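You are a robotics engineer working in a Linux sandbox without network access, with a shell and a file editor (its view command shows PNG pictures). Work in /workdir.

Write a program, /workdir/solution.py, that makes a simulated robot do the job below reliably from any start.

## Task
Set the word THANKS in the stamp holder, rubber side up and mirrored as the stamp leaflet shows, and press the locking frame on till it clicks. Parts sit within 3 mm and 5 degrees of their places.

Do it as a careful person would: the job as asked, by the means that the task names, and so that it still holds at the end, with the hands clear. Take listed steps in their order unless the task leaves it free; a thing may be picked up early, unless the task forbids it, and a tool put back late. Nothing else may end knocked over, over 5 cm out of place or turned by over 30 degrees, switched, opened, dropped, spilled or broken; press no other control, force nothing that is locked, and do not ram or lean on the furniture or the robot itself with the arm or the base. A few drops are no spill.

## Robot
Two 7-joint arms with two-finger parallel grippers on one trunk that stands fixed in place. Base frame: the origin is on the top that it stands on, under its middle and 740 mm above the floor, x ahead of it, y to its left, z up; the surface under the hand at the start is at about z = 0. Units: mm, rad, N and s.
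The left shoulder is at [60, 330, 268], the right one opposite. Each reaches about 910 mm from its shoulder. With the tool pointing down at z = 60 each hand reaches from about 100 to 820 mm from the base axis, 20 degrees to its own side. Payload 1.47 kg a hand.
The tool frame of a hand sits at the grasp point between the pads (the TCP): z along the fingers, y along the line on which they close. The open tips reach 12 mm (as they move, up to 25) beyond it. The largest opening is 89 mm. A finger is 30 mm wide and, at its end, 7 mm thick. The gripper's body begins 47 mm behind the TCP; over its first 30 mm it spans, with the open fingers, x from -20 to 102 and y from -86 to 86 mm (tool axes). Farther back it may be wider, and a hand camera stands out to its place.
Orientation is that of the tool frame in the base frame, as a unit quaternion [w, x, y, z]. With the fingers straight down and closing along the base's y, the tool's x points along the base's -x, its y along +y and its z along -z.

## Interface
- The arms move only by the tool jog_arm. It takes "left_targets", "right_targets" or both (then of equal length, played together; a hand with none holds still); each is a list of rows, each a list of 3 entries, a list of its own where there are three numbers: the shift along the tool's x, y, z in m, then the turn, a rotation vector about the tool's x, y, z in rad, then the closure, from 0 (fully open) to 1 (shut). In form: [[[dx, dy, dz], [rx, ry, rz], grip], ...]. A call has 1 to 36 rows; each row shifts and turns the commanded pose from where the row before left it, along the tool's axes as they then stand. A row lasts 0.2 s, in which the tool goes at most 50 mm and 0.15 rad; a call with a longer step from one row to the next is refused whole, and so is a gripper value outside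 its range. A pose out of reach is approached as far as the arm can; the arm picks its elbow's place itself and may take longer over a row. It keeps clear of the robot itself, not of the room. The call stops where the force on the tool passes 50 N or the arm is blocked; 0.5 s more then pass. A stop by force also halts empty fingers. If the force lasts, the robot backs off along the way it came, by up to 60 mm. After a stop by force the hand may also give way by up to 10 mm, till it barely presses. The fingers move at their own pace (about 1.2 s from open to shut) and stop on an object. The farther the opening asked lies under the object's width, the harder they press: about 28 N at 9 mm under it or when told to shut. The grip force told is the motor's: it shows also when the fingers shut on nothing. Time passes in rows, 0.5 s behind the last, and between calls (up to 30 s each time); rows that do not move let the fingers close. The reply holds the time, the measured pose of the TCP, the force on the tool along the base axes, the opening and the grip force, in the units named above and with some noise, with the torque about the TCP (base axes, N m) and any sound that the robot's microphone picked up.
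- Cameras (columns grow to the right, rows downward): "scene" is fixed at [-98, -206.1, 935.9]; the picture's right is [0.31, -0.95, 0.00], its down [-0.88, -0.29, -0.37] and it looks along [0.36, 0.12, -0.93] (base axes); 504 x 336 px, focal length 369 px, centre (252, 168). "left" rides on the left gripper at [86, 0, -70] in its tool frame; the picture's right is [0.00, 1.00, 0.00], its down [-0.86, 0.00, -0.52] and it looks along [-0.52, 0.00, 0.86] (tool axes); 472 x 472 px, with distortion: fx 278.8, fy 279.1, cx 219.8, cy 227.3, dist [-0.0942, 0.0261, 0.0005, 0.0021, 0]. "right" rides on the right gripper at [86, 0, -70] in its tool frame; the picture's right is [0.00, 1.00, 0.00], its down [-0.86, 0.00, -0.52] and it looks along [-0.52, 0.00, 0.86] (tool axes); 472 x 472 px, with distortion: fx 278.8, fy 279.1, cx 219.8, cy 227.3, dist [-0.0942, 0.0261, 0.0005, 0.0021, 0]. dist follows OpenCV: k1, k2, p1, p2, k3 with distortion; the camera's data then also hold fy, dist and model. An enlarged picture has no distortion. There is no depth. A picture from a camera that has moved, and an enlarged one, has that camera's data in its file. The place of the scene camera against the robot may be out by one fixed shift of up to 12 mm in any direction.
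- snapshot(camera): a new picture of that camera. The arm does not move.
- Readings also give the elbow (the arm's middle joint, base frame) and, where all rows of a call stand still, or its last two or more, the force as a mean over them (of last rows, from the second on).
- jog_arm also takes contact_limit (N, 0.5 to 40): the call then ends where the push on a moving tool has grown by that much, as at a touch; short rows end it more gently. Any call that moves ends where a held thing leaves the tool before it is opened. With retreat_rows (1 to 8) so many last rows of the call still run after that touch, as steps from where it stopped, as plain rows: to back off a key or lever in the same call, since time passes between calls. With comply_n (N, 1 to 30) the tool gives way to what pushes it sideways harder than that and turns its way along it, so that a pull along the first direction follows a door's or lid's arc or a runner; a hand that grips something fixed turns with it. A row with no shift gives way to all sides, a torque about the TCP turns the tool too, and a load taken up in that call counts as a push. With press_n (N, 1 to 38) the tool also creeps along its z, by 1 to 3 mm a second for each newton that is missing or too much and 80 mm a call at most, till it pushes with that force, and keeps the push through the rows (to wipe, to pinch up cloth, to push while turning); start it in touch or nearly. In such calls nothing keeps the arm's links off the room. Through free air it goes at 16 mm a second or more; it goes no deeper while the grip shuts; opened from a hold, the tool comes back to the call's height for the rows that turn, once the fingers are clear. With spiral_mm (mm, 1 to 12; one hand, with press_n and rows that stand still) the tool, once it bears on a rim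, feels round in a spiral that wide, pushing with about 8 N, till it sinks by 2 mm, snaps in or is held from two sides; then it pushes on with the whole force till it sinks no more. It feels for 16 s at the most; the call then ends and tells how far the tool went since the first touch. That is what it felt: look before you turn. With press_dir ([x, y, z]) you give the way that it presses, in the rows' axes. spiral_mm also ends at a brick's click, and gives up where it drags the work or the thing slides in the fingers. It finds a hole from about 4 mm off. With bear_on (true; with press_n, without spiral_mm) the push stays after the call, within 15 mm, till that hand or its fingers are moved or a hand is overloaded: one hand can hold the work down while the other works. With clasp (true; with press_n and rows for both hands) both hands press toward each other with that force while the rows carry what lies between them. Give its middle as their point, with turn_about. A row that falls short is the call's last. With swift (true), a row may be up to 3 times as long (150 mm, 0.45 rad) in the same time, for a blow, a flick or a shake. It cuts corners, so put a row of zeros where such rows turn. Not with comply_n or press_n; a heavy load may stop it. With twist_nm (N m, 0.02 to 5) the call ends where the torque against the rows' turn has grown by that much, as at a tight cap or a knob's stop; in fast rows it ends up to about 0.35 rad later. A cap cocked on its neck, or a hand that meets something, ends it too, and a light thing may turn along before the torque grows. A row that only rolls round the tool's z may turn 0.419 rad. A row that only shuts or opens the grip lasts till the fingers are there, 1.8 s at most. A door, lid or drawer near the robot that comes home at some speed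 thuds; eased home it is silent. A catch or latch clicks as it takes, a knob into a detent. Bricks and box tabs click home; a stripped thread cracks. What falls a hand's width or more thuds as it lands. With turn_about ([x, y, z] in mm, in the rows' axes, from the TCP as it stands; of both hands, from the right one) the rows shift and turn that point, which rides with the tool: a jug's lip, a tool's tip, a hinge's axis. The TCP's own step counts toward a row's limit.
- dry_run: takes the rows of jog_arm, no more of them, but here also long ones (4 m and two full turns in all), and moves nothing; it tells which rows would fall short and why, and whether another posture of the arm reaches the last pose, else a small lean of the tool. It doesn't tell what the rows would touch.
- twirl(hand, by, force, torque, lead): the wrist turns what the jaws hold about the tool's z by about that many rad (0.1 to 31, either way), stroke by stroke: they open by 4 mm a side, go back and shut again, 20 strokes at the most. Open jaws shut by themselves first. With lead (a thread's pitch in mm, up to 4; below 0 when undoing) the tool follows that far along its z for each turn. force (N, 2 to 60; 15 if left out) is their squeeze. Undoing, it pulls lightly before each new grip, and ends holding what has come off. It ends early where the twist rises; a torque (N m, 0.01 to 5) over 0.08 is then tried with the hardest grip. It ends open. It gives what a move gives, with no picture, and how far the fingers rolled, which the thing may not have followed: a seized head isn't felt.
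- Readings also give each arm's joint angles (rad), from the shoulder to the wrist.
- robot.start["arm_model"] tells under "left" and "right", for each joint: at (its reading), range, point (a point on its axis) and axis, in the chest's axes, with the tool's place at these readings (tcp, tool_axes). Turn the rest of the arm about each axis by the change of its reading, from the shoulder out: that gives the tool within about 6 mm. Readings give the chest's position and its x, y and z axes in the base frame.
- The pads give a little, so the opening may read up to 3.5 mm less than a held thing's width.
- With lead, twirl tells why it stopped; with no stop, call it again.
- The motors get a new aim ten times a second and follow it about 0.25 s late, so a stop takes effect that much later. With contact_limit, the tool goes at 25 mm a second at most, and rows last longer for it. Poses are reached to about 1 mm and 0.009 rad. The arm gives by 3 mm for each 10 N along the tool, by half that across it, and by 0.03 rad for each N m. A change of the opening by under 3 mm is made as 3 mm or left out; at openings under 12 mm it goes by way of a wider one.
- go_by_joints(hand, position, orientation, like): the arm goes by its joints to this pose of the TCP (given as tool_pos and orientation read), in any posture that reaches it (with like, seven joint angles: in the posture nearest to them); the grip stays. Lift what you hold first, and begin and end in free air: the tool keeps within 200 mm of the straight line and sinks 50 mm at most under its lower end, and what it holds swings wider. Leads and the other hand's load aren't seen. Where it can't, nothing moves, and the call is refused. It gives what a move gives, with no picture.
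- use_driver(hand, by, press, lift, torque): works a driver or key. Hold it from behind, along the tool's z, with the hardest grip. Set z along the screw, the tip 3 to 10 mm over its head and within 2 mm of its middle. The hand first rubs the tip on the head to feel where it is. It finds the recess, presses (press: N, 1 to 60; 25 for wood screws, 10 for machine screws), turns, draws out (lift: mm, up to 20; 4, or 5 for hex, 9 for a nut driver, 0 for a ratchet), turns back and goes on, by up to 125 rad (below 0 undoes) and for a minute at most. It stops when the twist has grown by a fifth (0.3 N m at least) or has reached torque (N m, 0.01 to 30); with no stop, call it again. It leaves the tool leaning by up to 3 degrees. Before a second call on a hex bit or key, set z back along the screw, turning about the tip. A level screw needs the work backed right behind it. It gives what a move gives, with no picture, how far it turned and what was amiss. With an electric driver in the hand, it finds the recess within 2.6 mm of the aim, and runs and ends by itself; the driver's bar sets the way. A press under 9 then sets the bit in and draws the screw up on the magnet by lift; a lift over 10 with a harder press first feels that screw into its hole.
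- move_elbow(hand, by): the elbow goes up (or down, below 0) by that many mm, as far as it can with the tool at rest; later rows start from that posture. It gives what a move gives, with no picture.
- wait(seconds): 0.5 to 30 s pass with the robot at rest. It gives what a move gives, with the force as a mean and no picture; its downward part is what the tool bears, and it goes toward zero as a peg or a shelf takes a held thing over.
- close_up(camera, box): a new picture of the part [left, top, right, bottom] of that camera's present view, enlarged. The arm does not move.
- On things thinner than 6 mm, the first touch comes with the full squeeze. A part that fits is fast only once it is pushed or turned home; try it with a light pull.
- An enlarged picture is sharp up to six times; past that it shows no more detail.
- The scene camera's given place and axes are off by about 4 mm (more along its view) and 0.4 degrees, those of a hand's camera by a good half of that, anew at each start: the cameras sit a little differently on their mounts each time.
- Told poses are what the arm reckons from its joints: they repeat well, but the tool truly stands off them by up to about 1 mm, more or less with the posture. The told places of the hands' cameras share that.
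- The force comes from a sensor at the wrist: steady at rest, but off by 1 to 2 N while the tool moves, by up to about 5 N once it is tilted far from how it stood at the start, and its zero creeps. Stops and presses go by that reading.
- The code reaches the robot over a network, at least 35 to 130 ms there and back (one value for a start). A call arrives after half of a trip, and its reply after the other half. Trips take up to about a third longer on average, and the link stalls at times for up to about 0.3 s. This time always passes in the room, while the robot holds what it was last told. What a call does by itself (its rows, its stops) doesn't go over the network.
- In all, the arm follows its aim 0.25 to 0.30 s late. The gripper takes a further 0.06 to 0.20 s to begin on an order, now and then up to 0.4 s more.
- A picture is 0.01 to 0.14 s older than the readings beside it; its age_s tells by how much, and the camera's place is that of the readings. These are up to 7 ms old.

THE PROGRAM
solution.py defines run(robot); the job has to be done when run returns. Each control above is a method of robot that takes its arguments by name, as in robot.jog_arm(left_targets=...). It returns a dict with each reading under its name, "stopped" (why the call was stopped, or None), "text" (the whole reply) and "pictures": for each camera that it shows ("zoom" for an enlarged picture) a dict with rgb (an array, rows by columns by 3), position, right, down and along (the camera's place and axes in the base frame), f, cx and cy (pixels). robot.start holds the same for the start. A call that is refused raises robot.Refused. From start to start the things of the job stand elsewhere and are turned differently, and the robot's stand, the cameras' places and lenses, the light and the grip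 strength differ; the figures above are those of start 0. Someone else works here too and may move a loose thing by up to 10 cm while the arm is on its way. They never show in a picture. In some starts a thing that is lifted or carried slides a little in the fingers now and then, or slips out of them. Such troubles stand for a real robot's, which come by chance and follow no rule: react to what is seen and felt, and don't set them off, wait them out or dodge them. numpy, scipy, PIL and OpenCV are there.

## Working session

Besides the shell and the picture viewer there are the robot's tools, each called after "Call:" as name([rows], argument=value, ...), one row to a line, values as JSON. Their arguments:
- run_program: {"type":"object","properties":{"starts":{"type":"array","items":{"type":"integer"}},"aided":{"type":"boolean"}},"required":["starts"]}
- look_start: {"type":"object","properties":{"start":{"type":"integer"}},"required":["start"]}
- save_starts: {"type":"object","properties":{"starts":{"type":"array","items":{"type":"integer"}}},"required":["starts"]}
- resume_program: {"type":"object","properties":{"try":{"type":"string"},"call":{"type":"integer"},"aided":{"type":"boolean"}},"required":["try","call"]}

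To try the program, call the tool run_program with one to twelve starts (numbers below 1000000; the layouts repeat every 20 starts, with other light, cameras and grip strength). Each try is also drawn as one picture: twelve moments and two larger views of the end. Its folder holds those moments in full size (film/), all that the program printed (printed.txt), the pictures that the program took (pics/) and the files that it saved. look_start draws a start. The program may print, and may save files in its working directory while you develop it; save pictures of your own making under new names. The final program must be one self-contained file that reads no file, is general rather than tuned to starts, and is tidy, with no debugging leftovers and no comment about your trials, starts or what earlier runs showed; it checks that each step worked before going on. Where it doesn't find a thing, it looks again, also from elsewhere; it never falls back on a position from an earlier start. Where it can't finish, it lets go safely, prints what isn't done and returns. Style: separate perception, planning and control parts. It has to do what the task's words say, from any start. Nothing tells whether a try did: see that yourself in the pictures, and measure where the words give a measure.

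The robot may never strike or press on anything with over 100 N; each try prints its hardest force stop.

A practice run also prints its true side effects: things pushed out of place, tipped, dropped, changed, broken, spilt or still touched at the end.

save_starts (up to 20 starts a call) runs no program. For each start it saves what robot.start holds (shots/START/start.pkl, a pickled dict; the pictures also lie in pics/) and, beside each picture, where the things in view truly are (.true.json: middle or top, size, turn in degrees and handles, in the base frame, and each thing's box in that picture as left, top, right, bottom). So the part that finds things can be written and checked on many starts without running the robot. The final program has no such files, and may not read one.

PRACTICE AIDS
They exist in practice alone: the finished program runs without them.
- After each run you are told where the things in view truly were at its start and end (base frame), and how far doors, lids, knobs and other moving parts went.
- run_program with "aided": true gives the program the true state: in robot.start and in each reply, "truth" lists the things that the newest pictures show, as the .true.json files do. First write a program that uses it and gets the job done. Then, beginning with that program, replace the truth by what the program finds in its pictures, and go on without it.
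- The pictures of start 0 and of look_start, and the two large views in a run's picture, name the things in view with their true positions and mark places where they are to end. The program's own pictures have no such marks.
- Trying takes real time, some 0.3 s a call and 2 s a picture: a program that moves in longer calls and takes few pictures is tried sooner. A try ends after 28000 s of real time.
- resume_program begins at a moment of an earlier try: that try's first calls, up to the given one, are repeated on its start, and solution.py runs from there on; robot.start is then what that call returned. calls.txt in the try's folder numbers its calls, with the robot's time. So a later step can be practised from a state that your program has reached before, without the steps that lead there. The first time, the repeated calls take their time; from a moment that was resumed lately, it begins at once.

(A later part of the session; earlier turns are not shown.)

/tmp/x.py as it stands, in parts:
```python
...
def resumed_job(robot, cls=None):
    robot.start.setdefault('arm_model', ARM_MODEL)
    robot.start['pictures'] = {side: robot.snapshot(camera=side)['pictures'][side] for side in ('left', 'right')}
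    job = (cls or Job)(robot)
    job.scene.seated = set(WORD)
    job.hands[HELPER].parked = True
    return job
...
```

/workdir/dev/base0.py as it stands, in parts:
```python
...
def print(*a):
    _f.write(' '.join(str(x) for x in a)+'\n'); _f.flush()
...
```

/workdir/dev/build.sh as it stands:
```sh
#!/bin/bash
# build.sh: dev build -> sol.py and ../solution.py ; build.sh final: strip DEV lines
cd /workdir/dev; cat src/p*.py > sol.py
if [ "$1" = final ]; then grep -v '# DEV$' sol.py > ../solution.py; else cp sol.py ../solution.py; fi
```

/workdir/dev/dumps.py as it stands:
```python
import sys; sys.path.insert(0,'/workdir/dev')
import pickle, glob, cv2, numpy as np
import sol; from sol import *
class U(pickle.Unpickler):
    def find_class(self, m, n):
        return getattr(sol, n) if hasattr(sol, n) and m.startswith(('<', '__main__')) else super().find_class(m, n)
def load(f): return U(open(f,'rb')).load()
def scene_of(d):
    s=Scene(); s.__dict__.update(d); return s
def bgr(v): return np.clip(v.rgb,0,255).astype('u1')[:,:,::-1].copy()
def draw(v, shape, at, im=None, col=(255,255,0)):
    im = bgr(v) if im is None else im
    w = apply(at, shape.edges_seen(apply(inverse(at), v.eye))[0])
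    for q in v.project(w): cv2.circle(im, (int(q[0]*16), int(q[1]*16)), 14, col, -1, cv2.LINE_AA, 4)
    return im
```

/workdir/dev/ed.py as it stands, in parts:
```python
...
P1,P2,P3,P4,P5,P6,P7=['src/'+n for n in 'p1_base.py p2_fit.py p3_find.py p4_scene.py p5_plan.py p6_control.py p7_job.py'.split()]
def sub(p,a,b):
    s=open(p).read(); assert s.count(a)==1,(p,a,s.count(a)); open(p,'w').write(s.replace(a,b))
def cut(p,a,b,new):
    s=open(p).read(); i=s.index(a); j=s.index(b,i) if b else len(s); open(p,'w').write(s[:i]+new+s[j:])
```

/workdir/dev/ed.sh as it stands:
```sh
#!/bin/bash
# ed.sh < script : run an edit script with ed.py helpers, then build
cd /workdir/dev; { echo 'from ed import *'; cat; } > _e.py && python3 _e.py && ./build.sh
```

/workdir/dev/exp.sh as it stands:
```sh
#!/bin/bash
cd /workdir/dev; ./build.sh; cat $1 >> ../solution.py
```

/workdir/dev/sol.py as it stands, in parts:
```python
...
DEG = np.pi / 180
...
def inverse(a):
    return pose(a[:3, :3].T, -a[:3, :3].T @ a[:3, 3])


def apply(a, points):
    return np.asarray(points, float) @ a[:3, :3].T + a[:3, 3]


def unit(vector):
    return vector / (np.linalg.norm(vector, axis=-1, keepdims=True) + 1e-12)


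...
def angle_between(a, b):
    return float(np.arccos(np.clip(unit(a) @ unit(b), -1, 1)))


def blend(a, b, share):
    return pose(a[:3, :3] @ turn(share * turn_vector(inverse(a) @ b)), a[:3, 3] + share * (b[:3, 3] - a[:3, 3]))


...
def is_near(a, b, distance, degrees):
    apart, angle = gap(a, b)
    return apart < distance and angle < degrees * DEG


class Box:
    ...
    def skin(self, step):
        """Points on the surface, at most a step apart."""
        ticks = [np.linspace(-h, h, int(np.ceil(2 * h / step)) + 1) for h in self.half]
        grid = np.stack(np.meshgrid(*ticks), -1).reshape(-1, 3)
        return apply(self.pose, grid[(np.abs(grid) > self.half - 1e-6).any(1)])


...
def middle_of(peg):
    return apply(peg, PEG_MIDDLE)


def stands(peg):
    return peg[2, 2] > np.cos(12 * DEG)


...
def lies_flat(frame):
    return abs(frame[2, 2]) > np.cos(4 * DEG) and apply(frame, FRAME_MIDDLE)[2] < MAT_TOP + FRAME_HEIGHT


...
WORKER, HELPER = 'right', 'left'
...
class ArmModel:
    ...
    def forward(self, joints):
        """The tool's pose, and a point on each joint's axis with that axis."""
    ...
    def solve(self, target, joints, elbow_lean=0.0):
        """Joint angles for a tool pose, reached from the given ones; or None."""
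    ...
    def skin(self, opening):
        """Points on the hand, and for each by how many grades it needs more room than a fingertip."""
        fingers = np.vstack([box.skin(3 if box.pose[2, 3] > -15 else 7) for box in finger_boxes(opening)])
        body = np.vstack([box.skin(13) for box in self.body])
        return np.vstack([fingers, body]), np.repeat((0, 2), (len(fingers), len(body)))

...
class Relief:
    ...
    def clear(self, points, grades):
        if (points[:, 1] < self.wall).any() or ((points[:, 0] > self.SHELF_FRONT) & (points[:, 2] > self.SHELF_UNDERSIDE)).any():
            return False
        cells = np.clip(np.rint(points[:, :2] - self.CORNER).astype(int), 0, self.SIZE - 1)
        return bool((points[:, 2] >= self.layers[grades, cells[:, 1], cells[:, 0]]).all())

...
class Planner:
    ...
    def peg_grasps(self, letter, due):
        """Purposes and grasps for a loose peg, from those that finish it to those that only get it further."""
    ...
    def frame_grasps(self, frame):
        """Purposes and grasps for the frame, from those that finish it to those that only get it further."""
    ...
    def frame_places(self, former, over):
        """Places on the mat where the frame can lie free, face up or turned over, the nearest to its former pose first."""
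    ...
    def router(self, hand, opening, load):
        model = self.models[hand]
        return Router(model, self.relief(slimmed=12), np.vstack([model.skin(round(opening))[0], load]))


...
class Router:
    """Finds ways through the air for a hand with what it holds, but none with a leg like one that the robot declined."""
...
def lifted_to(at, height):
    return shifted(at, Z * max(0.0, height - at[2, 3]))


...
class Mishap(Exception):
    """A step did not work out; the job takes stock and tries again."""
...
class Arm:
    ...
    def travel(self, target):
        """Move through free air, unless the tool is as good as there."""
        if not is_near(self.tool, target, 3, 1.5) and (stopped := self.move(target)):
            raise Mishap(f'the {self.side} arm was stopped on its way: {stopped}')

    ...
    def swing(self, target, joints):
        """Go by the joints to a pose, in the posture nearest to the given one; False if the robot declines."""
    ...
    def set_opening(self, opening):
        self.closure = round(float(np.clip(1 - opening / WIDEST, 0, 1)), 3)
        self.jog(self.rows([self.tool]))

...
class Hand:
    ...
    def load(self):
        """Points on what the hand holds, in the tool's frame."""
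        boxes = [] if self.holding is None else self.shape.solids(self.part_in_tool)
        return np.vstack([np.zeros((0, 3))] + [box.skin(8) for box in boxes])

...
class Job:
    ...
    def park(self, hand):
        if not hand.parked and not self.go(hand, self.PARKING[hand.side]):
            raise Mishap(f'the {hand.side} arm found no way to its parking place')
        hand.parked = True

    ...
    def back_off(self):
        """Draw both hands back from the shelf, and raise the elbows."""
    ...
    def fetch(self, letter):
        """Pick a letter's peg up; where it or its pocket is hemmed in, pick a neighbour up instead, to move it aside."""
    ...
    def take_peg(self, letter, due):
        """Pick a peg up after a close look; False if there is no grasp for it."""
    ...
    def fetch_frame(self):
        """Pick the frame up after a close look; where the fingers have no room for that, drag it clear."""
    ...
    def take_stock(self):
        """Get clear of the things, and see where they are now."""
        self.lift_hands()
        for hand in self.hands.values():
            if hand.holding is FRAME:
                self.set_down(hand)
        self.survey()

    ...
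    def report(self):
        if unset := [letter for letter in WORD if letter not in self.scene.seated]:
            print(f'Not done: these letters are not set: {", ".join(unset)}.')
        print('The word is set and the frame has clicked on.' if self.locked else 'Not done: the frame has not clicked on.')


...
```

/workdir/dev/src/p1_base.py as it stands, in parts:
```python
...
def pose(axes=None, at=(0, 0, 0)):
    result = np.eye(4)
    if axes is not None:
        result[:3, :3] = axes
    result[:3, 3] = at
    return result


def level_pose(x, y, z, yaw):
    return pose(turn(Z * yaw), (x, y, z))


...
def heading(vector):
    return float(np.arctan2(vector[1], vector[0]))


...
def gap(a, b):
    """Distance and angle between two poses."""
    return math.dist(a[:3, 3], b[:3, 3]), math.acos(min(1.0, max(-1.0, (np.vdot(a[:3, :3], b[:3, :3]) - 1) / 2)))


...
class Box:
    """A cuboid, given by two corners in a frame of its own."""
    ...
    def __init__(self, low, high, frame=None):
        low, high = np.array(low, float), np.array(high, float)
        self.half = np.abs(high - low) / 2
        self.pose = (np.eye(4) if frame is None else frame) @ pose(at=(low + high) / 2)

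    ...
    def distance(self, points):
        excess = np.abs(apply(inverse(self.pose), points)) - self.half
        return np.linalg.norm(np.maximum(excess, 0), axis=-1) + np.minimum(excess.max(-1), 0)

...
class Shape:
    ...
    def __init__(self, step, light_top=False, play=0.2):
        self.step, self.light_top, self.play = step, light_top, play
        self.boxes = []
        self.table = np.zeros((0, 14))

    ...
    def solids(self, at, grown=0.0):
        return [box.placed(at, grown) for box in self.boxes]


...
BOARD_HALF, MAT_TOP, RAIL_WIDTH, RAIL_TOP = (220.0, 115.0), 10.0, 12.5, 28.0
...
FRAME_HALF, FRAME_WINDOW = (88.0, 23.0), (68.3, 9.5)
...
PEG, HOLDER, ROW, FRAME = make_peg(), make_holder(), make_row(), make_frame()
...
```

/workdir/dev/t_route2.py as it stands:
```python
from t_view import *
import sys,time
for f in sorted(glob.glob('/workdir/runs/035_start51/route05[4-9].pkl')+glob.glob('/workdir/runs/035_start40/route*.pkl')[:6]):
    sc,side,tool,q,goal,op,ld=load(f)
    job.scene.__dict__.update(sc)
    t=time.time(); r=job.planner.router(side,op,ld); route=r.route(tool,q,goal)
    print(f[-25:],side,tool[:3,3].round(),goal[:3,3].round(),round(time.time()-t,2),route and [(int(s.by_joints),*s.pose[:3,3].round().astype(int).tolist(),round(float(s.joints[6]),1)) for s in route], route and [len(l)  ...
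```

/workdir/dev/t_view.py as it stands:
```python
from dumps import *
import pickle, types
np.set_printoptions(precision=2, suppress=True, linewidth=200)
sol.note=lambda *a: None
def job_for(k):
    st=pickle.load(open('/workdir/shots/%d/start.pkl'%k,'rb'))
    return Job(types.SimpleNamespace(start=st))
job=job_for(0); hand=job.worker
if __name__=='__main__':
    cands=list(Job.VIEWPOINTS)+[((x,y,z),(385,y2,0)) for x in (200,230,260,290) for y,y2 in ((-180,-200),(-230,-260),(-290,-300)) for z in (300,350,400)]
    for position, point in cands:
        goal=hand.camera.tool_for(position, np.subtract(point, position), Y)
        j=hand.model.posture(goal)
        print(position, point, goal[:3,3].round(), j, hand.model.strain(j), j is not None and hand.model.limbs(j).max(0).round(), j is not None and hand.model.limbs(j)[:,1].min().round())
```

```bash
cd /workdir/dev; cat > t_sw8.py <<'E'
from t_view import *
m=hand.model; sk=m.skin(20)[0]
def prof(q0,q1):
    T=[m.forward(q)[0] for q in np.linspace(q0,q1,40)]
    z=np.array([apply(t,sk)[:,2].min() for t in T]); tz=np.array([t[2,3] for t in T])
    return 'hand low %d (ends %d %d)  tcp low %d (ends %d %d)'%(z.min(),z[0],z[-1],tz.min(),tz[0],tz[-1])
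def at(q,h):
    q=np.array(q); T=m.forward(q)[0]; T[2,3]=h; return m.solve(T,q,0)
for a,b,cases in (([1.21,-0.34,0.01,2.74,-0.01,0.91,-0.08],[0.56,0.12,-0.06,2.56,1.33,1.15,-2.64],((105,160,0),(160,105,1))),
   ([0.81,-0.14,0.1,2.65,0.75,0.53,1.5],[0.57,-0.34,0,2.67,1.25,1.03,-2.17],((105,125,0),(105,210,1))),
   ([0.55,-0.25,0.01,2.74,0.66,0.68,1.26],[0.55,-0.47,-0.01,2.59,1.13,1.15,-1.97],((105,105,0),(105,160,0),(105,280,1))),
   ([0.66,-0.24,-0.04,2.7,0.25,0.68,1.48],[0.58,-0.58,0,2.73,1.33,1.,-1.98],((105,160,0),(105,210,0),(105,280,1)))):
    for h0,h1,ok in cases: print(ok,prof(at(a,h0),at(b,h1)))
import pickle
for run in ('036_start0','036_start7','038_start0','038_start20'):
  lows=[]
  for d in pickle.load(open('/workdir/runs/%s/swings.pkl'%run,'rb')):
    if d[4] is None:
        T=[m.forward(q)[0] for q in np.linspace(d[0],d[1],12)]; tz=np.array([t[2,3] for t in T]); lows.append((min(tz[0],tz[-1])-tz.min(),tz.min()))
  print(np.array(sorted(lows)[-6:]).round().tolist())
E
timeout 400 python3 t_sw8.py
```

```text
0 hand low 70 (ends 77 134)  tcp low 101 (ends 104 160)
1 hand low 79 (ends 132 79)  tcp low 105 (ends 159 105)
0 hand low 64 (ends 76 98)  tcp low 97 (ends 104 124)
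1 hand low 76 (ends 76 183)  tcp low 104 (ends 104 210)
0 hand low 63 (ends 75 78)  tcp low 95 (ends 104 105)
0 hand low 75 (ends 75 133)  tcp low 104 (ends 104 159)
1 hand low 75 (ends 75 253)  tcp low 104 (ends 104 280)
0 hand low 71 (ends 77 135)  tcp low 102 (ends 104 159)
0 hand low 77 (ends 77 185)  tcp low 104 (ends 104 209)
1 hand low 77 (ends 77 255)  tcp low 104 (ends 104 279)
[[9.0, 237.0], [9.0, 172.0], [11.0, 186.0], [15.0, 189.0], [16.0, 241.0], [24.0, 186.0]]
[[14.0, 291.0], [14.0, 194.0], [15.0, 260.0], [17.0, 283.0], [28.0, 244.0], [40.0, 194.0]]
[[38.0, 172.0], [40.0, 240.0], [41.0, 119.0], [42.0, 238.0], [44.0, 236.0], [62.0, 98.0]]
[[47.0, 233.0], [48.0, 232.0], [50.0, 160.0], [50.0, 230.0], [58.0, 221.0], [68.0, 212.0]]
```

```bash
cd /workdir/dev; cat > x_swing4.py <<'E'

def run(robot):
    job = Job(robot); job.back_off(); job.park(job.hands[HELPER])
    hand = job.worker; arm = hand.arm; m = hand.model
    def at(q,h):
        q=np.array(q); T=m.forward(q)[0]; T[2,3]=h; return m.solve(T,q,0)
    def sw(q): return arm.swing(m.forward(q)[0], q)
    def trial():
      for a,b,cases in (([1.21,-0.34,0.01,2.74,-0.01,0.91,-0.08],[0.56,0.12,-0.06,2.56,1.33,1.15,-2.64],((105,160,0),(160,105,1))),
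       ([0.55,-0.25,0.01,2.74,0.66,0.68,1.26],[0.55,-0.47,-0.01,2.59,1.13,1.15,-1.97],((105,105,0),(105,160,0),(105,280,1))),
       ([0.66,-0.24,-0.04,2.7,0.25,0.68,1.48],[0.58,-0.58,0,2.73,1.33,1.,-1.98],((105,160,0),(105,210,0),(105,280,1)))):
        out=[]
        for h0,h1,ok in cases:
            if not is_near(arm.tool, m.forward(at(a,h0))[0], 5, 5):
                arm.travel(lifted_to(arm.tool, 280)); assert sw(at(a,280)); arm.travel(m.forward(at(a,h0))[0])
            out.append((h0,h1,ok,sw(at(b,h1))))
        print(arm.opening, out)
    arm.set_opening(20); trial()
    arm.set_opening(0); trial()
    arm.travel(lifted_to(arm.tool, 280))
    job.take_stock(); job.fetch('T'); print(hand.holding); trial()
E
./exp.sh x_swing4.py
```

```text
(no output)
```

Call:
run_program(starts=[0], aided=true)

```text
start 0: the program crashed; ended at 357 s after 212 calls; force stops 0; side effects: ws peg t is still touched; picture: runs/040_start0/film.png
truly, at the start (base frame, mm): pink letter peg middle [160.0, -160.0, 28.0], turned -108.0 degrees; yellow letter peg middle [291.0, -236.0, 18.0], turned 148.0 degrees; green letter peg middle [196.0, -110.0, 28.0], turned 7.0 degrees; blue letter peg middle [115.0, 30.0, 28.0], turned -9.0 degrees; orange letter peg middle [152.0, 72.0, 28.0], turned -5.0 degrees; purple letter peg middle [145.0, 128.0, 28.0], turned -120.0 degrees; locking frame middle [295.0, 0.0, 18.0], turned -88.0 degrees; stamp leaflet middle [479.0, 55.0, 133.0], turned -88.0 degrees; stamp holder middle [209.0, 0.0, 21.0], turned -90.0 degrees; stamp project board middle [227.0, 0.0, 14.0], turned -90.0 degrees; red twine spool middle [577.0, -530.0, 40.0], turned 90.0 degrees
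truly, at the end (base frame, mm): pink letter peg middle [261.0, 20.0, 267.0], turned -70.0 degrees; yellow letter peg middle [291.0, -236.0, 18.0], turned 148.0 degrees; green letter peg middle [286.0, -128.0, 28.0], turned 4.0 degrees; blue letter peg middle [115.0, 30.0, 28.0], turned -9.0 degrees; orange letter peg middle [152.0, 72.0, 28.0], turned -5.0 degrees; purple letter peg middle [145.0, 128.0, 28.0], turned -120.0 degrees; locking frame middle [295.0, 0.0, 18.0], turned -88.0 degrees; stamp holder middle [209.0, 0.0, 21.0], turned -90.0 degrees; stamp project board middle [227.0, 0.0, 14.0], turned -90.0 degrees; stamp leaflet middle [479.0, 55.0, 133.0], turned -88.0 degrees
20.1 [(105, 160, 0, True), (160, 105, 1, True)]
20.1 [(105, 105, 0, True), (105, 160, 0, True), (105, 280, 1, True)]
20.1 [(105, 160, 0, True), (105, 210, 0, True), (105, 280, 1, True)]
0.0 [(105, 160, 0, True), (160, 105, 1, True)]
0.0 [(105, 105, 0, True), (105, 160, 0, True), (105, 280, 1, True)]
0.0 [(105, 160, 0, True), (105, 210, 0, True), (105, 280, 1, True)]
T
18.0 [(105, 160, 0, False), (160, 105, 1, True)]
18.0 [(105, 105, 0, False), (105, 160, 0, False), (105, 280, 1, True)]
Traceback (most recent call last):
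  File "solution.py", line 2557, in run
    job.take_stock(); job.fetch('T'); print(hand.holding); trial()
                                                           ~~~~~^^
  File "solution.py", line 2551, in trial
    arm.travel(lifted_to(arm.tool, 280)); assert sw(at(a,280)); arm.travel(m.forward(at(a,h0))[0])
                                                 ~~^^^^^^^^^^^
AssertionError
```

```bash
cd /workdir/dev; cat > t_sw9.py <<'E'
from t_view import *
m=hand.model
def prof(q0,q1):
    T=[m.forward(q)[0] for q in np.linspace(q0,q1,40)]
    u=T[0][:3,:3].T@Z; v=T[-1][:3,:3].T@Z
    a=np.array([angle_between(t[:3,:3]@u,Z) for t in T])/DEG
    b=np.array([angle_between(t[:3,:3]@v,Z) for t in T])/DEG
    return a.max(),a[-1],np.minimum(a,b).max(),(a+b).max()-a[-1]
def at(q,h):
    q=np.array(q); T=m.forward(q)[0]; T[2,3]=h; return m.solve(T,q,0)
if __name__=='__main__':
  for a,b,cases in (([1.21,-0.34,0.01,2.74,-0.01,0.91,-0.08],[0.56,0.12,-0.06,2.56,1.33,1.15,-2.64],((105,160,0),(160,105,1))),
   ([0.81,-0.14,0.1,2.65,0.75,0.53,1.5],[0.57,-0.34,0,2.67,1.25,1.03,-2.17],((105,125,0),(105,210,1))),
   ([0.55,-0.25,0.01,2.74,0.66,0.68,1.26],[0.55,-0.47,-0.01,2.59,1.13,1.15,-1.97],((105,105,0),(105,160,0),(105,280,1))),
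   ([0.55,-0.47,-0.01,2.59,1.13,1.15,-1.97],[0.66,-0.24,-0.04,2.7,0.25,0.68,1.48],((280,280,0),)),
   ([0.66,-0.24,-0.04,2.7,0.25,0.68,1.48],[0.58,-0.58,0,2.73,1.33,1.,-1.98],((105,160,0),(105,210,0),(105,280,1)))):
    for h0,h1,ok in cases: print(ok,np.round(prof(at(a,h0),at(b,h1))))
  # accepted swings with a load, from the logs
  import re
  R=[]
  for f in glob.glob('/workdir/runs/03[3459]*/log.txt'):
    last=None
    for l in open(f):
        g=re.match(r'\s+(jog|swing) r .*?(\[[^\]]*\]) q \[([^\]]*)\](?:.* op ([\d.]+))?',l)
        if g:
            q=np.array(g[3].split(),float)
            if g[1]=='jog': op=float(g[4])
            elif last is not None and 'None' in l and 14<op<21: R.append(prof(last,q))
            last=q
  R=np.array(R); print(len(R)); print(R[np.argsort(R[:,1]-R[:,0])][:12].round())
E
timeout 400 python3 t_sw9.py
```

```text
0 [72. 72. 45. 21.]
1 [72. 72. 46. 23.]
0 [80. 80. 54. 30.]
1 [80. 80. 54. 29.]
0 [80. 80. 54. 32.]
0 [80. 80. 54. 31.]
1 [80. 80. 54. 30.]
0 [75. 67. 48. 33.]
0 [72. 72. 50. 36.]
0 [72. 72. 49. 33.]
1 [72. 72. 48. 31.]
316
[[38.  1. 38. 76.]
 [15.  0. 15. 31.]
 [14.  0. 14. 28.]
 [13.  0. 13. 26.]
 [13.  1. 13. 25.]
 [11.  0. 11. 21.]
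 [ 8.  0.  8. 16.]
 [31. 23. 18. 19.]
 [ 6.  0.  6. 12.]
 [57. 51. 53. 57.]
 [ 5.  0.  5. 10.]
 [ 5.  0.  4.  9.]]
```

```bash
cd /workdir/dev; python3 - <<'E'
s=open('t_sw9.py').read()
i=s.index("    u=T[0]"); j=s.index("def at(")
s=s[:i]+'''    out=[]
    for p in ((0,0,0),(0,0,30),(0,0,60),(0,0,-60)):
        z=np.array([apply(t,p)[2] for t in T]); out.append(min(z[0],z[-1])-z.min())
    P=np.array([t[:3,3] for t in T]); d=P[-1]-P[0]; k=np.clip((P-P[0])@d/(d@d+1e-9),0,1)
    return (*out, np.linalg.norm(P-P[0]-k[:,None]*d,axis=1).max(), np.linalg.norm(d), min(P[0,2],P[-1,2]))
'''+s[j:]
s=s.replace("print(R[np.argsort(R[:,1]-R[:,0])][:12].round())","print(R[np.argsort(-R[:,0])][:8].round()); print(R[np.argsort(-R[:,4])][:8].round())")
open('t_sw9.py','w').write(s)
E
timeout 400 python3 t_sw9.py
```

```text
0 [  4.   3.   2.   6.  19. 147. 105.]
1 [  0.   0.   1.   0.  40. 147. 105.]
0 [  8.   6.   4.  12.  20.  20. 105.]
1 [  0.   0.   0.   0.  10. 105. 105.]
0 [  9.   6.   3.   0.  17. 112. 105.]
0 [  0.   0.   0.   0.  14. 125. 105.]
1 [  0.   0.   0.   0.   9. 208. 105.]
0 [ 12.   9.   7.   0.  18. 124. 280.]
0 [  2.   1.   1.   6.  35. 136. 105.]
0 [  0.   0.   0.   0.  27. 163. 105.]
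1 [  0.   0.   0.   0.  16. 215. 105.]
316
[[ 30.  26.  22.  11.  33. 159. 121.]
 [ 30.  31.  33.  24.  32. 147. 106.]
 [ 30.  26.  23.   7.  37. 186. 124.]
 [ 28.  23.  20.   6.  29. 124. 124.]
 [ 26.  28.  28.   7.  41. 226. 103.]
 [ 24.  28.  32.  17.  61.  87. 127.]
 [ 24.  25.  27.  22.  33. 167. 103.]
 [ 22.  23.  23.  15.  37. 212. 105.]]
[[  0.   0.   0.   0. 168. 538. 108.]
 [  0.   0.   0.   0. 133. 478. 105.]
 [  0.   0.   0.   0.  99. 439. 109.]
 [  0.   0.   0.   0.  83. 310. 211.]
 [ 14.  17.  19.   8.  79.  79. 103.]
 [ 12.  11.  10.   0.  70. 125. 123.]
 [  0.   0.   1.   0.  67. 109. 105.]
 [ 20.  22.  22.   0.  66.  63. 123.]]
```

```bash
cd /workdir/dev; python3 - <<'E'
s=open('t_sw9.py').read()
i=s.index("    out=[]"); j=s.index("def at(")
s=s[:i]+'''    U=np.array([t[2,:3] for t in T]); tilt=np.degrees(np.arccos(-U[:,2]))
    sl=np.array([blend(T[0],T[-1],k)[2,:3] for k in np.linspace(0,1,40)])
    lin=unit(np.linspace(U[0],U[-1],40))
    ang=lambda a,b: np.degrees(np.arccos(np.clip((a*b).sum(-1),-1,1)))
    arc=unit(np.linspace(U[0],U[-1],100))
    d0=ang(U,U[0]); d1=ang(U,U[-1])
    return tilt.max()-max(tilt[0],tilt[-1]), np.degrees(np.arcsin(np.abs(U[:,1]).max())), ang(U,sl).max(), ang(U,lin).max(), ang(U[:,None],arc[None]).min(1).max(), ang(U[:,None],sl[None]).min(1).max(), np.maximum(d0,d1).max()-d0[-1]
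'''+s[j:]
s=s.replace("print(R[np.argsort(-R[:,0])][:8].round()); print(R[np.argsort(-R[:,4])][:8].round())","print(np.sort(R,0)[-6:].round(1))").replace("np.round(prof(at(a,h0),at(b,h1)))","np.round(prof(at(a,h0),at(b,h1)),1)")
open('t_sw9.py','w').write(s)
E
timeout 400 python3 t_sw9.py
```

```text
0 [ 0.  30.8 25.5 32.4 30.9 23.8  0.8]
1 [ 0.  32.9 26.5 33.6 33.  25.9  1. ]
0 [ 0.  40.7 18.8 44.1 40.7  4.7  2.1]
1 [ 0.  40.3 17.4 43.3 40.2  4.5  2. ]
0 [ 0.  42.4 83.4 45.4 42.6 54.4  3.3]
0 [ 0.  41.4 82.4 44.2 41.6 54.   2.8]
1 [ 0.  40.8 81.7 43.4 41.  54.2  2.4]
0 [ 0.  37.6 21.6 42.1 37.5 12.   8. ]
0 [ 0.  40.7 26.9 46.9 40.7 15.4  9.4]
0 [ 0.  38.8 25.1 44.8 38.9 13.5  7.8]
1 [ 0.  37.2 23.3 42.8 37.2 11.6  6.2]
316
[[ nan 43.  73.1 48.9 43.3 53.2 14.1]
 [ nan 43.  73.9 49.2 44.9 53.3 15.3]
 [ nan 44.6 77.3 49.4 44.9 53.7 15.6]
 [ nan 44.9 78.7 49.7 45.9 54.3 18.1]
 [ nan 46.1 80.6 51.5 48.6 54.7 20.3]
 [ nan 49.2 81.7 58.3 49.  55.6 38. ]]/workdir/dev/t_sw9.py:5: RuntimeWarning: invalid value encountered in arccos
  U=np.array([t[2,:3] for t in T]); tilt=np.degrees(np.arccos(-U[:,2]))
```

```bash
cd /workdir/dev; python3 - <<'E'
s=open('t_sw9.py').read()
i=s.index("    U=np.array"); j=s.index("def at(")
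s=s[:i]+'''    return np.array(T)[:,2,:]
C=[]
'''+s[j:]
s=s.replace("print(ok,np.round(prof(at(a,h0),at(b,h1)),1))","C.append((ok,prof(at(a,h0),at(b,h1))))")
s=s[:s.index("  R=np.array(R)")]+'''  A=np.array(R+[p for ok,p in C if ok]); D=np.array([p for ok,p in C if not ok]); res=[]
  def sink(T,P):
    z=(T@P.T).min(-1); return np.minimum(z[:,0],z[:,-1])-z.min(1)
  for a,b,c0,c1 in itertools.product((0,20,50,100,150,250),(0,20,50,100,150,250),(-100,-50,0,25),(25,60,120,200)):
    P=np.array([(x,y,z,1) for x in (-a,a) for y in (-b,b) for z in (c0,c1)])
    sd=sink(D,P); sa=sink(A,P); res.append(((sa>=sd.min()).sum(),a,b,c0,c1,sd.min().round()))
  print(sorted(res)[:8])
'''
open('t_sw10.py','w').write(s)
E
timeout 400 python3 t_sw10.py
```

```text
[(np.int64(7), 100, 250, -100, 25, np.float64(111.0)), (np.int64(7), 100, 250, -50, 25, np.float64(111.0)), (np.int64(7), 100, 250, 0, 25, np.float64(111.0)), (np.int64(7), 100, 250, 25, 25, np.float64(111.0)), (np.int64(8), 150, 250, -100, 60, np.float64(96.0)), (np.int64(8), 150, 250, -50, 60, np.float64(96.0)), (np.int64(8), 150, 250, 0, 60, np.float64(96.0)), (np.int64(8), 150, 250, 25, 60, np.float64(96.0))]
```

```bash
cd /workdir/dev; cat > t_ng.py <<'E'
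from t_view import *
import sys,time
sc,letter,ro=load(sys.argv[1]); job.scene.__dict__.update(sc); s=job.scene; pl=job.planner
peg=s.loose[letter]; print(inverse(s.holder)@peg, (inverse(s.holder)@s.frame)[:3,3], {k:len(v) for k,v in ro.items()})
def count():
    t=time.time(); print([(p,len(list(itertools.islice(g,5)))) for p,g in pl.peg_grasps(letter,True)], round(time.time()-t,1))
count()
f=s.frame; s.frame=None; count()
E
for n in 054 071 110; do timeout 200 python3 t_ng.py ../runs/039_start49/nograsp$n.pkl; done; ls ../runs/039_start49/snap* | tail -2
```

```text
[[  0.32   0.13   0.94 -49.63]
 [  0.95  -0.04  -0.32  47.54]
 [ -0.     0.99  -0.14  11.57]
 [  0.     0.     0.     1.  ]] [-0.12 89.29 -1.25] {'right': 0, 'left': 0}
[('stand', 0), ('lay', 0), ('stand', 0), ('lay', 0)] 7.4
[('stand', 0), ('lay', 5), ('stand', 0), ('lay', 5)] 12.7
[[  0.32   0.13   0.94 -50.75]
 [  0.95  -0.04  -0.32  47.7 ]
 [ -0.     0.99  -0.14  12.41]
 [  0.     0.     0.     1.  ]] [-0.55 89.25 -0.46] {'right': 0, 'left': 0}
[('stand', 0), ('lay', 0), ('stand', 0), ('lay', 0)] 6.5
[('stand', 0), ('lay', 5), ('stand', 0), ('lay', 5)] 10.2
[[  0.32   0.14   0.94 -50.31]
 [  0.95  -0.04  -0.31  46.96]
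 [ -0.     0.99  -0.14  11.34]
 [  0.     0.     0.     1.  ]] [-0.92 89.11 -1.43] {'right': 0, 'left': 0}
[('stand', 0), ('lay', 0), ('stand', 0), ('lay', 0)] 7.0
[('stand', 0), ('lay', 5), ('stand', 0), ('lay', 5)] 10.0
../runs/039_start49/snap119.jpg
../runs/039_start49/snap120.jpg
```

```bash
cd /workdir/dev; cat src/p4_scene.py; grep -n "^BOARD\|^MAT\|^FRAME\|^HOLDER\|^PEG\|^POCKET" src/p1_base.py
```

```text
class Scene:
    """What is known of the things on the table. A thing without a pose has to be looked for."""

    def __init__(self):
        self.board = self.leaflet = self.holder = self.frame = None
        self.loose = {}
        self.seated = set()

    def pegs(self):
        seated = {letter: self.holder @ seat(letter) for letter in self.seated if self.holder is not None}
        return {**self.loose, **seated}

    def parts(self, without=()):
        """Shapes and poses of the known things; those left out are named by their letter or their shape."""
        named = [(shape, shape, at) for shape, at in
                 ((BOARD, self.board), (LEAFLET, self.leaflet), (HOLDER, self.holder), (FRAME, self.frame))]
        named += [(letter, PEG, at) for letter, at in self.pegs().items()]
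        return [(shape, at) for name, shape, at in named if at is not None and name not in without]

    def solids(self, without=()):
        return [box for shape, at in self.parts(without) for box in shape.solids(at)]

    def blockers(self, without=()):
        """Boxes that hide edges from a camera, but not those of a thing that stands on them."""
        return [box for shape, at in self.parts([*without, LEAFLET])
                for box in shape.solids(at, 1.0 if shape is PEG else -0.5)]

    def levels_under(self, points):
        """The height of what lies under each point."""
        levels = np.zeros(len(points))
        for box in self.solids(without=[*WORD, LEAFLET]):
            inside = box.distance(np.c_[points[:, :2], np.full(len(points), box.pose[2, 3])]) < 0
            levels[inside] = np.maximum(levels[inside], box.pose[2, 3] + box.half[2])
        for letter in WORD * (self.holder is not None):
            floor = self.holder @ seat(letter)
            half, height = (PEG_BODY, PEG_PAD_TOP) if letter in self.seated else (POCKET_HALF, 0)
            levels[(np.abs(apply(inverse(floor), points)[:, :2]) < half).all(1)] = floor[2, 3] + height
        return levels

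    def levels_near(self, point):
        """The heights on which a peg seen at about this point may rest."""
        around = point + 7 * np.array([(x, y, 0) for x in range(-4, 5) for y in range(-4, 5)])
        return sorted(set(np.round(self.levels_under(around))))

    def peg_gap(self, peg):
        """The gap from a peg in a pose to what lies under it; below 0 where they overlap."""
        points = apply(peg, PEG_SKIN)
        return (points[:, 2] - self.levels_under(points)).min() - SKIN_DEPTH

    def is_propped(self, peg):
        """Whether a peg leans on something, rather than standing or lying flat."""
        lean = min(abs(angle_between(peg[:3, 2], Z) - np.arccos(rest[2, 2])) for rest in RESTS)
        return lean > 0.5 * DEG or abs(self.peg_gap(peg)) > 1

    def frame_gap(self, frame, without=()):
        """The least gap from the frame in a pose to the table and what stands on it; below 0 where they overlap."""
        points = apply(frame, FRAME_SKIN)
        return min(points[:, 2].min(), *(box.distance(points).min() for box in self.solids([FRAME, *without]))) - SKIN_DEPTH

    def frame_height(self):
        """How far the frame lies above its seat on the holder; infinite unless it is down around the pegs."""
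        if self.frame is None or self.holder is None:
            return np.inf
        corners = FRAME_CORNERS * np.where(self.frame[:3, 0] @ self.holder[:3, 0] < 0, (-1, -1, 1), 1)
        off = apply(inverse(self.holder @ FRAME_SEAT) @ self.frame, corners) - FRAME_CORNERS
        return off[:, 2].mean() if np.abs(off[:, :2]).max() < 3 and off[:, 2].max() < 12 else np.inf
200:BOARD_HALF, MAT_TOP, RAIL_WIDTH, RAIL_TOP = (220.0, 115.0), 10.0, 12.5, 28.0
201:PEG_FOOT, PEG_BODY, PEG_PAD, PEG_LETTER = (10.0, 12.0), (10.0, 9.0), (8.8, 7.8), (6.0, 6.6)
202:PEG_SHOULDER, PEG_BODY_TOP, PEG_PAD_TOP, PEG_HEIGHT = 11.6, 33.0, 34.2, 35.6
203:HOLDER_HALF, HOLDER_HEIGHT = (83.8, 23.0), 22.0
204:POCKET_HALF, POCKET_PITCH, POCKET_DEPTH = (10.3, 12.3), 23.1, 12.0
205:FRAME_HALF, FRAME_WINDOW = (88.0, 23.0), (68.3, 9.5)
206:FRAME_TAB, FRAME_HEIGHT = 10.0, 16.0
209:MAT_COLOUR, WOOD_COLOUR, POCKET_COLOUR = (87, 105, 96), (165, 132, 93), (80, 63, 44)
337:PEG, HOLDER, ROW, FRAME = make_peg(), make_holder(), make_row(), make_frame()
338:BOARD, LEAFLET = make_board(), make_leaflet()
341:PEG_MIDDLE = np.array([0, 0, PEG_HEIGHT / 2])
342:PEG_CORNERS = np.vstack([box.corners() for box in PEG.boxes])
344:PEG_SKIN = np.vstack([box.skin(6) for box in PEG.solids(np.eye(4), -SKIN_DEPTH)[:2]] + [Z * (PEG_HEIGHT - SKIN_DEPTH)])
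345:FRAME_CORNERS = np.array([(x * FRAME_WINDOW[0], y * FRAME_WINDOW[1], FRAME_TAB) for x in (-1, 1) for y in (-1, 1)])
346:FRAME_SKIN = np.vstack([box.skin(6) for box in FRAME.solids(np.eye(4), -SKIN_DEPTH)])
347:FRAME_MIDDLE = Z * (FRAME_TAB + FRAME_HEIGHT) / 2
348:FRAME_OVER = pose(turn(X * np.pi), 2 * FRAME_MIDDLE)  # turns the frame over and leaves its plate in place
349:FRAME_SEAT = pose(at=(0, 0, HOLDER_HEIGHT - FRAME_TAB))
```

```bash
cd /workdir/dev; ./ed.sh <<'E'
sub(P5,'''    def frame_grasps(self, frame):''','''    def frame_grasps(self, frame, due):''')
sub(P5,"""            yield 'insert' if lies_flat(frame) else 'lay', self""","""            yield 'insert' if due and lies_flat(frame) else 'lay', self""")
cut(P5,'''        """Places on the mat where the frame can lie free''','''            if relief.clear(apply(level_pose(*spot''','''        """Places on the mat where the frame can lie free, face up or turned over.

        The best ones are near its former pose and leave room for the fingers around the pegs that are lying.
        """
        scene = self.scene
        relief, skin = self.relief([FRAME]), Box((-92, -45, MAT_TOP + 8), (92, 45, MAT_TOP + 8.1)).skin(6)
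        yaw = heading(scene.holder[:3, 0]) + np.pi * (former[:3, 0] @ scene.holder[:3, 0] < 0)
        spots = [apply(scene.board, (x, y, 0)) for x in range(-105, 106, 15) for y in range(-90, 91, 10)]
        lying = np.reshape([middle_of(peg) for peg in scene.loose.values() if not stands(peg)], (-1, 3))

        def cost(spot):
            gaps = Box((-FRAME_HALF[0], -FRAME_HALF[1], 0), (*FRAME_HALF, 50), level_pose(*spot[:2], 0, yaw)).distance(lying)
            return np.linalg.norm(spot - former[:3, 3]) + 10 * np.maximum(0, 60 - gaps).sum()

        for spot in sorted(spots, key=cost):
''')
cut(P5,'''    def router(self, hand''','''@dataclass(eq=False)''','''    def router(self, hand, opening, load):
        return Router(self.models[hand], self.relief(slimmed=12), opening, load)

    def neighbours(self, letter):
        """The loose parts that may keep the fingers from a peg, the nearest first."""
        scene, gaps = self.scene, {}
        middle = middle_of(scene.loose[letter])
        for other, at in scene.loose.items():
            if other != letter and (distance := np.linalg.norm(middle_of(at) - middle)) < 170:
                gaps[other] = distance
        if scene.frame is not None and next(self.frame_places(scene.frame, False), None) is not None:
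            if (distance := min(box.distance(middle) for box in FRAME.solids(scene.frame))) < 45:
                gaps[FRAME] = distance + 15
        return sorted(gaps, key=gaps.get)


''')
sub(P5,'''    def __init__(self, model, relief, points):
        self.model, self.relief, self.points = model, relief, points
''','''    def __init__(self, model, relief, opening, load):
        self.model, self.relief = model, relief
        self.points, self.loaded = np.vstack([model.skin(round(opening))[0], load]), len(load) > 0
''')
sub(P5,'''    def ramps(self, at, posture_at, leaving):''','''    def swing_cost(self, start, end):
        """A hand that holds something had better roll while it points down."""
        turns = np.abs(end.joints - start.joints)
        lean = sum(angle_between(stop.pose[:3, 2], -Z) for stop in (start, end))
        return 0.5 + turns.max() + self.loaded * lean * turns[6]

    def ramps(self, at, posture_at, leaving):''')
sub(P5,'''                swing = 0.5 + np.abs(following[0].joints - stops[-1].joints).max()
                heapq.heappush(heap, (cost + swing + extra, next(order), before + stops, following))
''','''                total = cost + self.swing_cost(stops[-1], following[0]) + extra
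                heapq.heappush(heap, (total, next(order), before + stops, following))
''')
cut(P7,'''        for distance, other in sorted((gap(at, loose''','''        raise Mishap(f'no grasp was found for the {letter}')''','''        for other in self.planner.neighbours(letter):
            if other not in self.moved_aside:
                self.moved_aside.add(other)
                if other is FRAME:
                    return self.fetch_frame(due=False)
                if self.take_peg(other, due=False):
                    return
''')
sub(P7,'''        scene.seated.add(letter)
''','''        scene.seated.add(letter)
        self.moved_aside.clear()
''')
sub(P7,'''    def fetch_frame(self):''','''    def fetch_frame(self, due):''')
sub(P7,'''self.planner.frame_grasps(frame), frame)''','''self.planner.frame_grasps(frame, due), frame)''')
sub(P7,'''            self.fetch_frame()
''','''            self.fetch_frame(due=True)
''')
E
grep -n "class Box" -A32 src/p1_base.py | head -60
cat > t_ng2.py <<'E'
from t_view import *
import sys,time
sc,letter,ro=load(sys.argv[1]); job.scene.__dict__.update(sc); s=job.scene; pl=job.planner
print([('F' if n is FRAME else n) for n in pl.neighbours(letter)])
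print([(p,len(list(itertools.islice(g,3)))) for p,g in pl.frame_grasps(s.frame,False)])
place=next(pl.frame_places(s.frame,False)); print(s.frame[:3,3],place[:3,3]); s.frame=place
print([(p,len(list(itertools.islice(g,2)))) for p,g in pl.peg_grasps(letter,True)])
E
timeout 200 python3 t_ng2.py ../runs/039_start49/nograsp042.pkl; timeout 200 python3 t_route2.py | tail -6 | head -1
```

```text
98:class Box:
99-    """A cuboid, given by two corners in a frame of its own."""
100-
101-    SIGNS = np.array(list(itertools.product((-1, 1), repeat=3)))
102-
103-    def __init__(self, low, high, frame=None):
104-        low, high = np.array(low, float), np.array(high, float)
105-        self.half = np.abs(high - low) / 2
106-        self.pose = (np.eye(4) if frame is None else frame) @ pose(at=(low + high) / 2)
107-
108-    def placed(self, frame, grown=0.0):
109-        return Box(-self.half - grown, self.half + grown, frame @ self.pose)
110-
111-    def distance(self, points):
112-        excess = np.abs(apply(inverse(self.pose), points)) - self.half
113-        return np.linalg.norm(np.maximum(excess, 0), axis=-1) + np.minimum(excess.max(-1), 0)
114-
115-    def hides(self, points, eye):
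116-        """Whether the box lies between the eye and each point."""
117-        local = inverse(self.pose)
118-        start = apply(local, points)
119-        way = apply(local, eye) - start
120-        way[np.abs(way) < 1e-9] = 1e-9
121-        a, b = (-self.half - start) / way, (self.half - start) / way
122-        enter, leave = np.minimum(a, b).max(-1), np.maximum(a, b).min(-1)
123-        return (enter < leave) & (leave > 0) & (enter < 1)
124-
125-    def corners(self):
126-        return apply(self.pose, self.SIGNS * self.half)
127-
128-    def skin(self, step):
129-        """Points on the surface, at most a step apart."""
130-        ticks = [np.linspace(-h, h, int(np.ceil(2 * h / step)) + 1) for h in self.half]
['F', 'K', 'S', 'H', 'A']
[('lay', 3), ('drag', 3)]
[298.58  -1.24  10.79] [317.24  -0.78  10.  ]
[('stand', 0), ('lay', 2), ('stand', 0), ('lay', 2)]
/035_start51/route054.pkl right [277. 328. 360.] [283. 313.  77.] 0.86 [(0, 277, 328, 360, 2.3), (0, 277, 328, 360, 2.3), (0, 270, 0, 360, 2.0), (1, 260, 40, 200, 2.3), (1, 260, 40, 200, -2.2), (1, 270, 0, 210, -2.2), (0, 283, 313, 210, -1.9)] [1, 1, 2, 23, 7, 1]
```

```bash
cd /workdir/dev; cat x_common.py; grep -n "DROP" ../runs/039_start49/log.txt; grep -n -c . ../runs/039_start49/calls.txt; awk 'NR>225 && NR<420 {printf "%s:%s ", $1, substr($4,1,4)}' ../runs/039_start49/calls.txt; sed -n 248,262p ../runs/039_start49/log.txt | cut -c1-120
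```

```text
ARM_MODEL = {'left': {'at': [0.67632, -0.33266, -0.26861, 2.14588, -0.08901, 1.31755, -2.69863], 'range': [[-3.05433, 3.05433], [-2.02458, 2.05949], [-3.05433, 3.05433], [-0.05236, 3.15905], [-3.05433, 3.05433], [-1.65806, 3.10669], [-3.05433, 3.05433]], 'point': [[60.0, 330.0, 0.0], [60.0, 330.0, 0.0], [-14.6, 389.9, 277.0], [31.4, 370.8, 293.5], [351.3, 226.2, 282.6], [351.3, 226.2, 282.6], [419.9, 193.5, 185.7]], 'axis': [[0.0, 0.0, -1.0], [0.6259, 0.7799, 0.0], [0.2547, -0.2044, -0.9452], [0.4079, 0.9089, -0.0867], [-0.8743, 0.4162, 0.2499], [0.4297, 0.903, -0.0006], [-0.0004, 0.0008, 1.0]], 'slides': [False, False, False, False, False, False, False], 'tcp': [420.0, 193.4, 35.9], 'tool_axes': [[-1.0, 0.0011, -0.0004], [0.0011, 1.0, -0.0008], [0.0004, -0.0008, -1.0]]}, 'right': {'at': [1.04859, -0.48642, -0.39968, 2.16334, -0.18326, 1.43309, -2.42304], 'range': [[-3.05433, 3.05433], [-2.02458, 2.05949], [-3.05433, 3.05433], [-0.05236, 3.15905], [-3.05433, 3.05433], [-1.65806, 3.10669], [-3.05433, 3.05433]], 'point': [[60.0, -330.0, 0.0], [60.0, -330.0, 0.0], [-8.3, -448.7, 259.1], [30.7, -421.8, 281.7], [303.7, -202.9, 310.4], [303.7, -202.9, 310.4], [361.0, -152.8, 213.4]], 'axis': [[0.0, 0.0, 1.0], [-0.8667, 0.4988, 0.0], [-0.2332, -0.4051, 0.8841], [-0.6268, 0.7577, 0.1819], [0.747, 0.6507, -0.1366], [-0.6567, 0.7541, 0.0013], [-0.0003, 0.0015, -1.0]], 'slides': [False, False, False, False, False, False, False], 'tcp': [361.0, -152.6, 63.6], 'tool_axes': [[-1.0, 0.002, 0.0003], [0.002, 1.0, 0.0015], [-0.0003, 0.0015, -1.0]]}}
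def resumed_job(robot, cls=None):
    robot.start.setdefault('arm_model', ARM_MODEL)
    robot.start['pictures'] = {side: robot.snapshot(camera=side)['pictures'][side] for side in ('left', 'right')}
    job = (cls or Job)(robot)
    job.scene.seated = set(WORD)
    job.hands[HELPER].parked = True
    return job
def true_frame(job):
    for t in job.link.readings.get('truth', []):
        if 'frame' in t['name']: return t
def drop_frame(job, offset, along=0.0, speed=30.0):
    hand, scene = job.worker, job.scene
    arm = hand.arm
    arm.travel(lifted_to(arm.tool, 105))
    goal = hand.tool_for(scene.holder @ FRAME_SEAT @ pose(at=(along, offset, 0)) @ (np.eye(4) if hand.part_in_tool[0, 0] < 0 else HALF_TURN))
    goal[2, 3] = 105
    way = unit((scene.holder[:3, 3] - arm.tool[:3, 3]) * (1, 1, 0))
    arm.travel(shifted(goal, -way * speed * 2))
    rows = arm.rows([shifted(goal, way * speed * k) for k in (-1, 0, 1)])
    for row in rows[1:]: row[2] = 0.3
    arm.closure = 0.3
    arm.jog(rows)
    hand.holding = None
159:DROP T here ([284.0, 116.0, 21.0], 98)
254:DROP T way ([251.0, 33.0, 21.0], 98)
1073
226:clos 227:dry_ 228:dry_ 229:go_b 230:dry_ 231:wait 232:clos 233:jog_ 234:dry_ 235:dry_ 236:dry_ 237:go_b 238:dry_ 239:wait 240:clos 241:jog_ 242:jog_ 243:jog_ 244:jog_ 245:wait 246:clos 247:dry_ 248:dry_ 249:dry_ 250:go_b 251:dry_ 252:jog_ 253:wait 254:clos 255:jog_ 256:jog_ 257:jog_ 258:jog_ 259:jog_ 260:wait 261:jog_ 262:dry_ 263:jog_ 264:wait 265:clos 266:jog_ 267:jog_ 268:jog_ 269:jog_ 270:wait 271:clos 272:jog_ 273:jog_ 274:jog_ 275:wait 276:clos 277:wait 278:wait 279:wait 280:jog_ 281:dry_ 282:dry_ 283:go_b 284:dry_ 285:wait 286:clos 287:clos 288:clos 289:clos 290:clos 291:clos 292:clos 293:clos 294:clos 295:clos 296:clos 297:clos 298:clos 299:clos 300:clos 301:clos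 302:clos 303:clos 304:dry_ 305:dry_ 306:go_b 307:dry_ 308:wait 309:clos 310:clos 311:clos 312:clos 313:clos 314:clos 315:clos 316:clos 317:clos 318:clos 319:clos 320:clos 321:dry_ 322:dry_ 323:go_b 324:dry_ 325:wait 326:clos 327:clos 328:clos 329:dry_ 330:dry_ 331:go_b 332:go_b 333:dry_ 334:wait 335:clos 336:clos 337:clos 338:dry_ 339:dry_ 340:go_b 341:dry_ 342:wait 343:clos 344:clos 345:clos 346:jog_ 347:dry_ 348:dry_ 349:go_b 350:dry_ 351:wait 352:clos 353:dry_ 354:dry_ 355:go_b 356:dry_ 357:wait 358:clos 359:dry_ 360:dry_ 361:go_b 362:dry_ 363:wait 364:clos 365:dry_ 366:dry_ 367:go_b 368:dry_ 369:wait 370:clos 371:jog_ 372:dry_ 373:dry_ 374:dry_ 375:go_b 376:dry_ 377:wait 378:clos 379:jog_ 380:jog_ 381:jog_ 382:jog_ 383:wait 384:clos 385:dry_ 386:dry_ 387:dry_ 388:dry_ 389:dry_ 390:go_b 391:dry_ 392:jog_ 393:wait 394:clos 395:jog_ 396:jog_ 397:jog_ 398:jog_ 399:jog_ 400:wait 401:dry_ 402:dry_ 403:dry_ 404:jog_ 405:go_b 406:dry_ 407:wait 408:clos 409:jog_ 410:jog_ 411:jog_ 412:jog_ 413:wait 414:clos 415:dry_ 416:dry_ 417:go_b 418:dry_ 419:jog_   snap 39
held [ 0.34 -0.06  0.29] [ 0.03 -0.08  0.21] 0.95 142
  swing r [247.3  35.5 125.6] q [ 0.99 -0.04  0.11  2.41  0.01  0.77 -0.48] [-0.11 -0.    0.11  0.    0.01 -0.   -0.01] 
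  jog r 3 {} [219.2  49.6 125.1] q [ 1.02 -0.04  0.15  2.41  0.01  0.77 -0.4 ] F [0.6, 0.7, 0.1] op 40.00 None 
  jog r 2 {} [219.4  49.4 165.2] q [ 1.02 -0.12  0.15  2.36  0.02  0.89 -0.41] F [0.5, 0.8, -0.1] op 40.00 None 
  jog r 1 {} [219.4  49.5 165.1] q [ 1.02 -0.12  0.15  2.36  0.02  0.89 -0.41] F [0.6, 0.8, 0.0] op 0.00 None 
DROP T way ([251.0, 33.0, 21.0], 98)
MISHAP dropped
  jog r 1 {} [219.4  49.5 165.1] q [ 1.02 -0.12  0.15  2.36  0.02  0.89 -0.41] F [0.6, 0.8, 0.0] op 89.00 None 
  swing r [253.  -53.  389.9] q [ 0.84 -0.44 -0.01  2.01  0.17  1.59 -2.35] [ 0.01 -0.   -0.01 -0.   -0.01 -0.    0.  ] 
bar 22.00 0.85 [209.26  -1.19  32.  ]
  snap 40
holder False [209.29  -1.15  11.96] [ -0.03  -0.11 -90.13] 1.00 464
bar 16.00 0.86 [297.27  -0.12  26.  ]
  snap 41
```

```bash
cd /workdir/dev; cat > x_res.py <<'E'

def run(robot):
    job = resumed_job(robot); job.scene.seated = set(); job.back_off = lambda: None
    for stage in (job.work, job.empty_hands, job.withdraw):
        stage()
    job.report()
E
cat x_common.py x_res.py > /tmp/x.py; ./exp.sh /tmp/x.py
```

```text
(no output)
```

Call:
resume_program(try="039_start49", call=414, aided=true)

```text
start 49: the program ran to its end; ended at 1094 s after 584 calls; force stops 0; side effects: none; picture: runs/041_start49/film.png
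truly, at the start (base frame, mm): pink letter peg middle [139.0, -46.0, 28.0], turned 12.0 degrees; yellow letter peg middle [297.0, -122.0, 28.0], turned -125.0 degrees; green letter peg middle [142.0, 157.0, 28.0], turned -11.0 degrees; blue letter peg middle [58.0, -98.0, 10.0], turned 30.0 degrees; orange letter peg middle [205.0, 143.0, 28.0], turned 149.0 degrees; purple letter peg middle [126.0, 10.0, 28.0], turned -152.0 degrees; locking frame middle [295.0, 0.0, 18.0], turned -88.0 degrees; stamp leaflet middle [482.0, -91.0, 133.0], turned -92.0 degrees; stamp project board middle [227.0, 0.0, 14.0], turned -90.0 degrees; stamp holder middle [209.0, 0.0, 21.0], turned -90.0 degrees; purple scrapbook album middle [517.0, 575.0, 48.0], turned -95.0 degrees
truly, at the end (base frame, mm): pink letter peg middle [209.0, -57.0, 38.0], turned -90.0 degrees; yellow letter peg middle [209.0, -34.0, 38.0], turned -90.0 degrees; green letter peg middle [209.0, -11.0, 38.0], turned -90.0 degrees; blue letter peg middle [209.0, 12.0, 38.0], turned -90.0 degrees; orange letter peg middle [209.0, 35.0, 38.0], turned -90.0 degrees; purple letter peg middle [209.0, 59.0, 38.0], turned -90.0 degrees; locking frame middle [208.0, 1.0, 30.0], turned -90.0 degrees; red twine spool middle [577.0, -530.0, 40.0], turned 90.0 degrees; stamp leaflet middle [482.0, -91.0, 133.0], turned -92.0 degrees
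The word is set and the frame has clicked on.
```

```bash
cd /workdir/dev; ./build.sh; cp -r src src_bak_ctx7b
```

```text
(no output)
```

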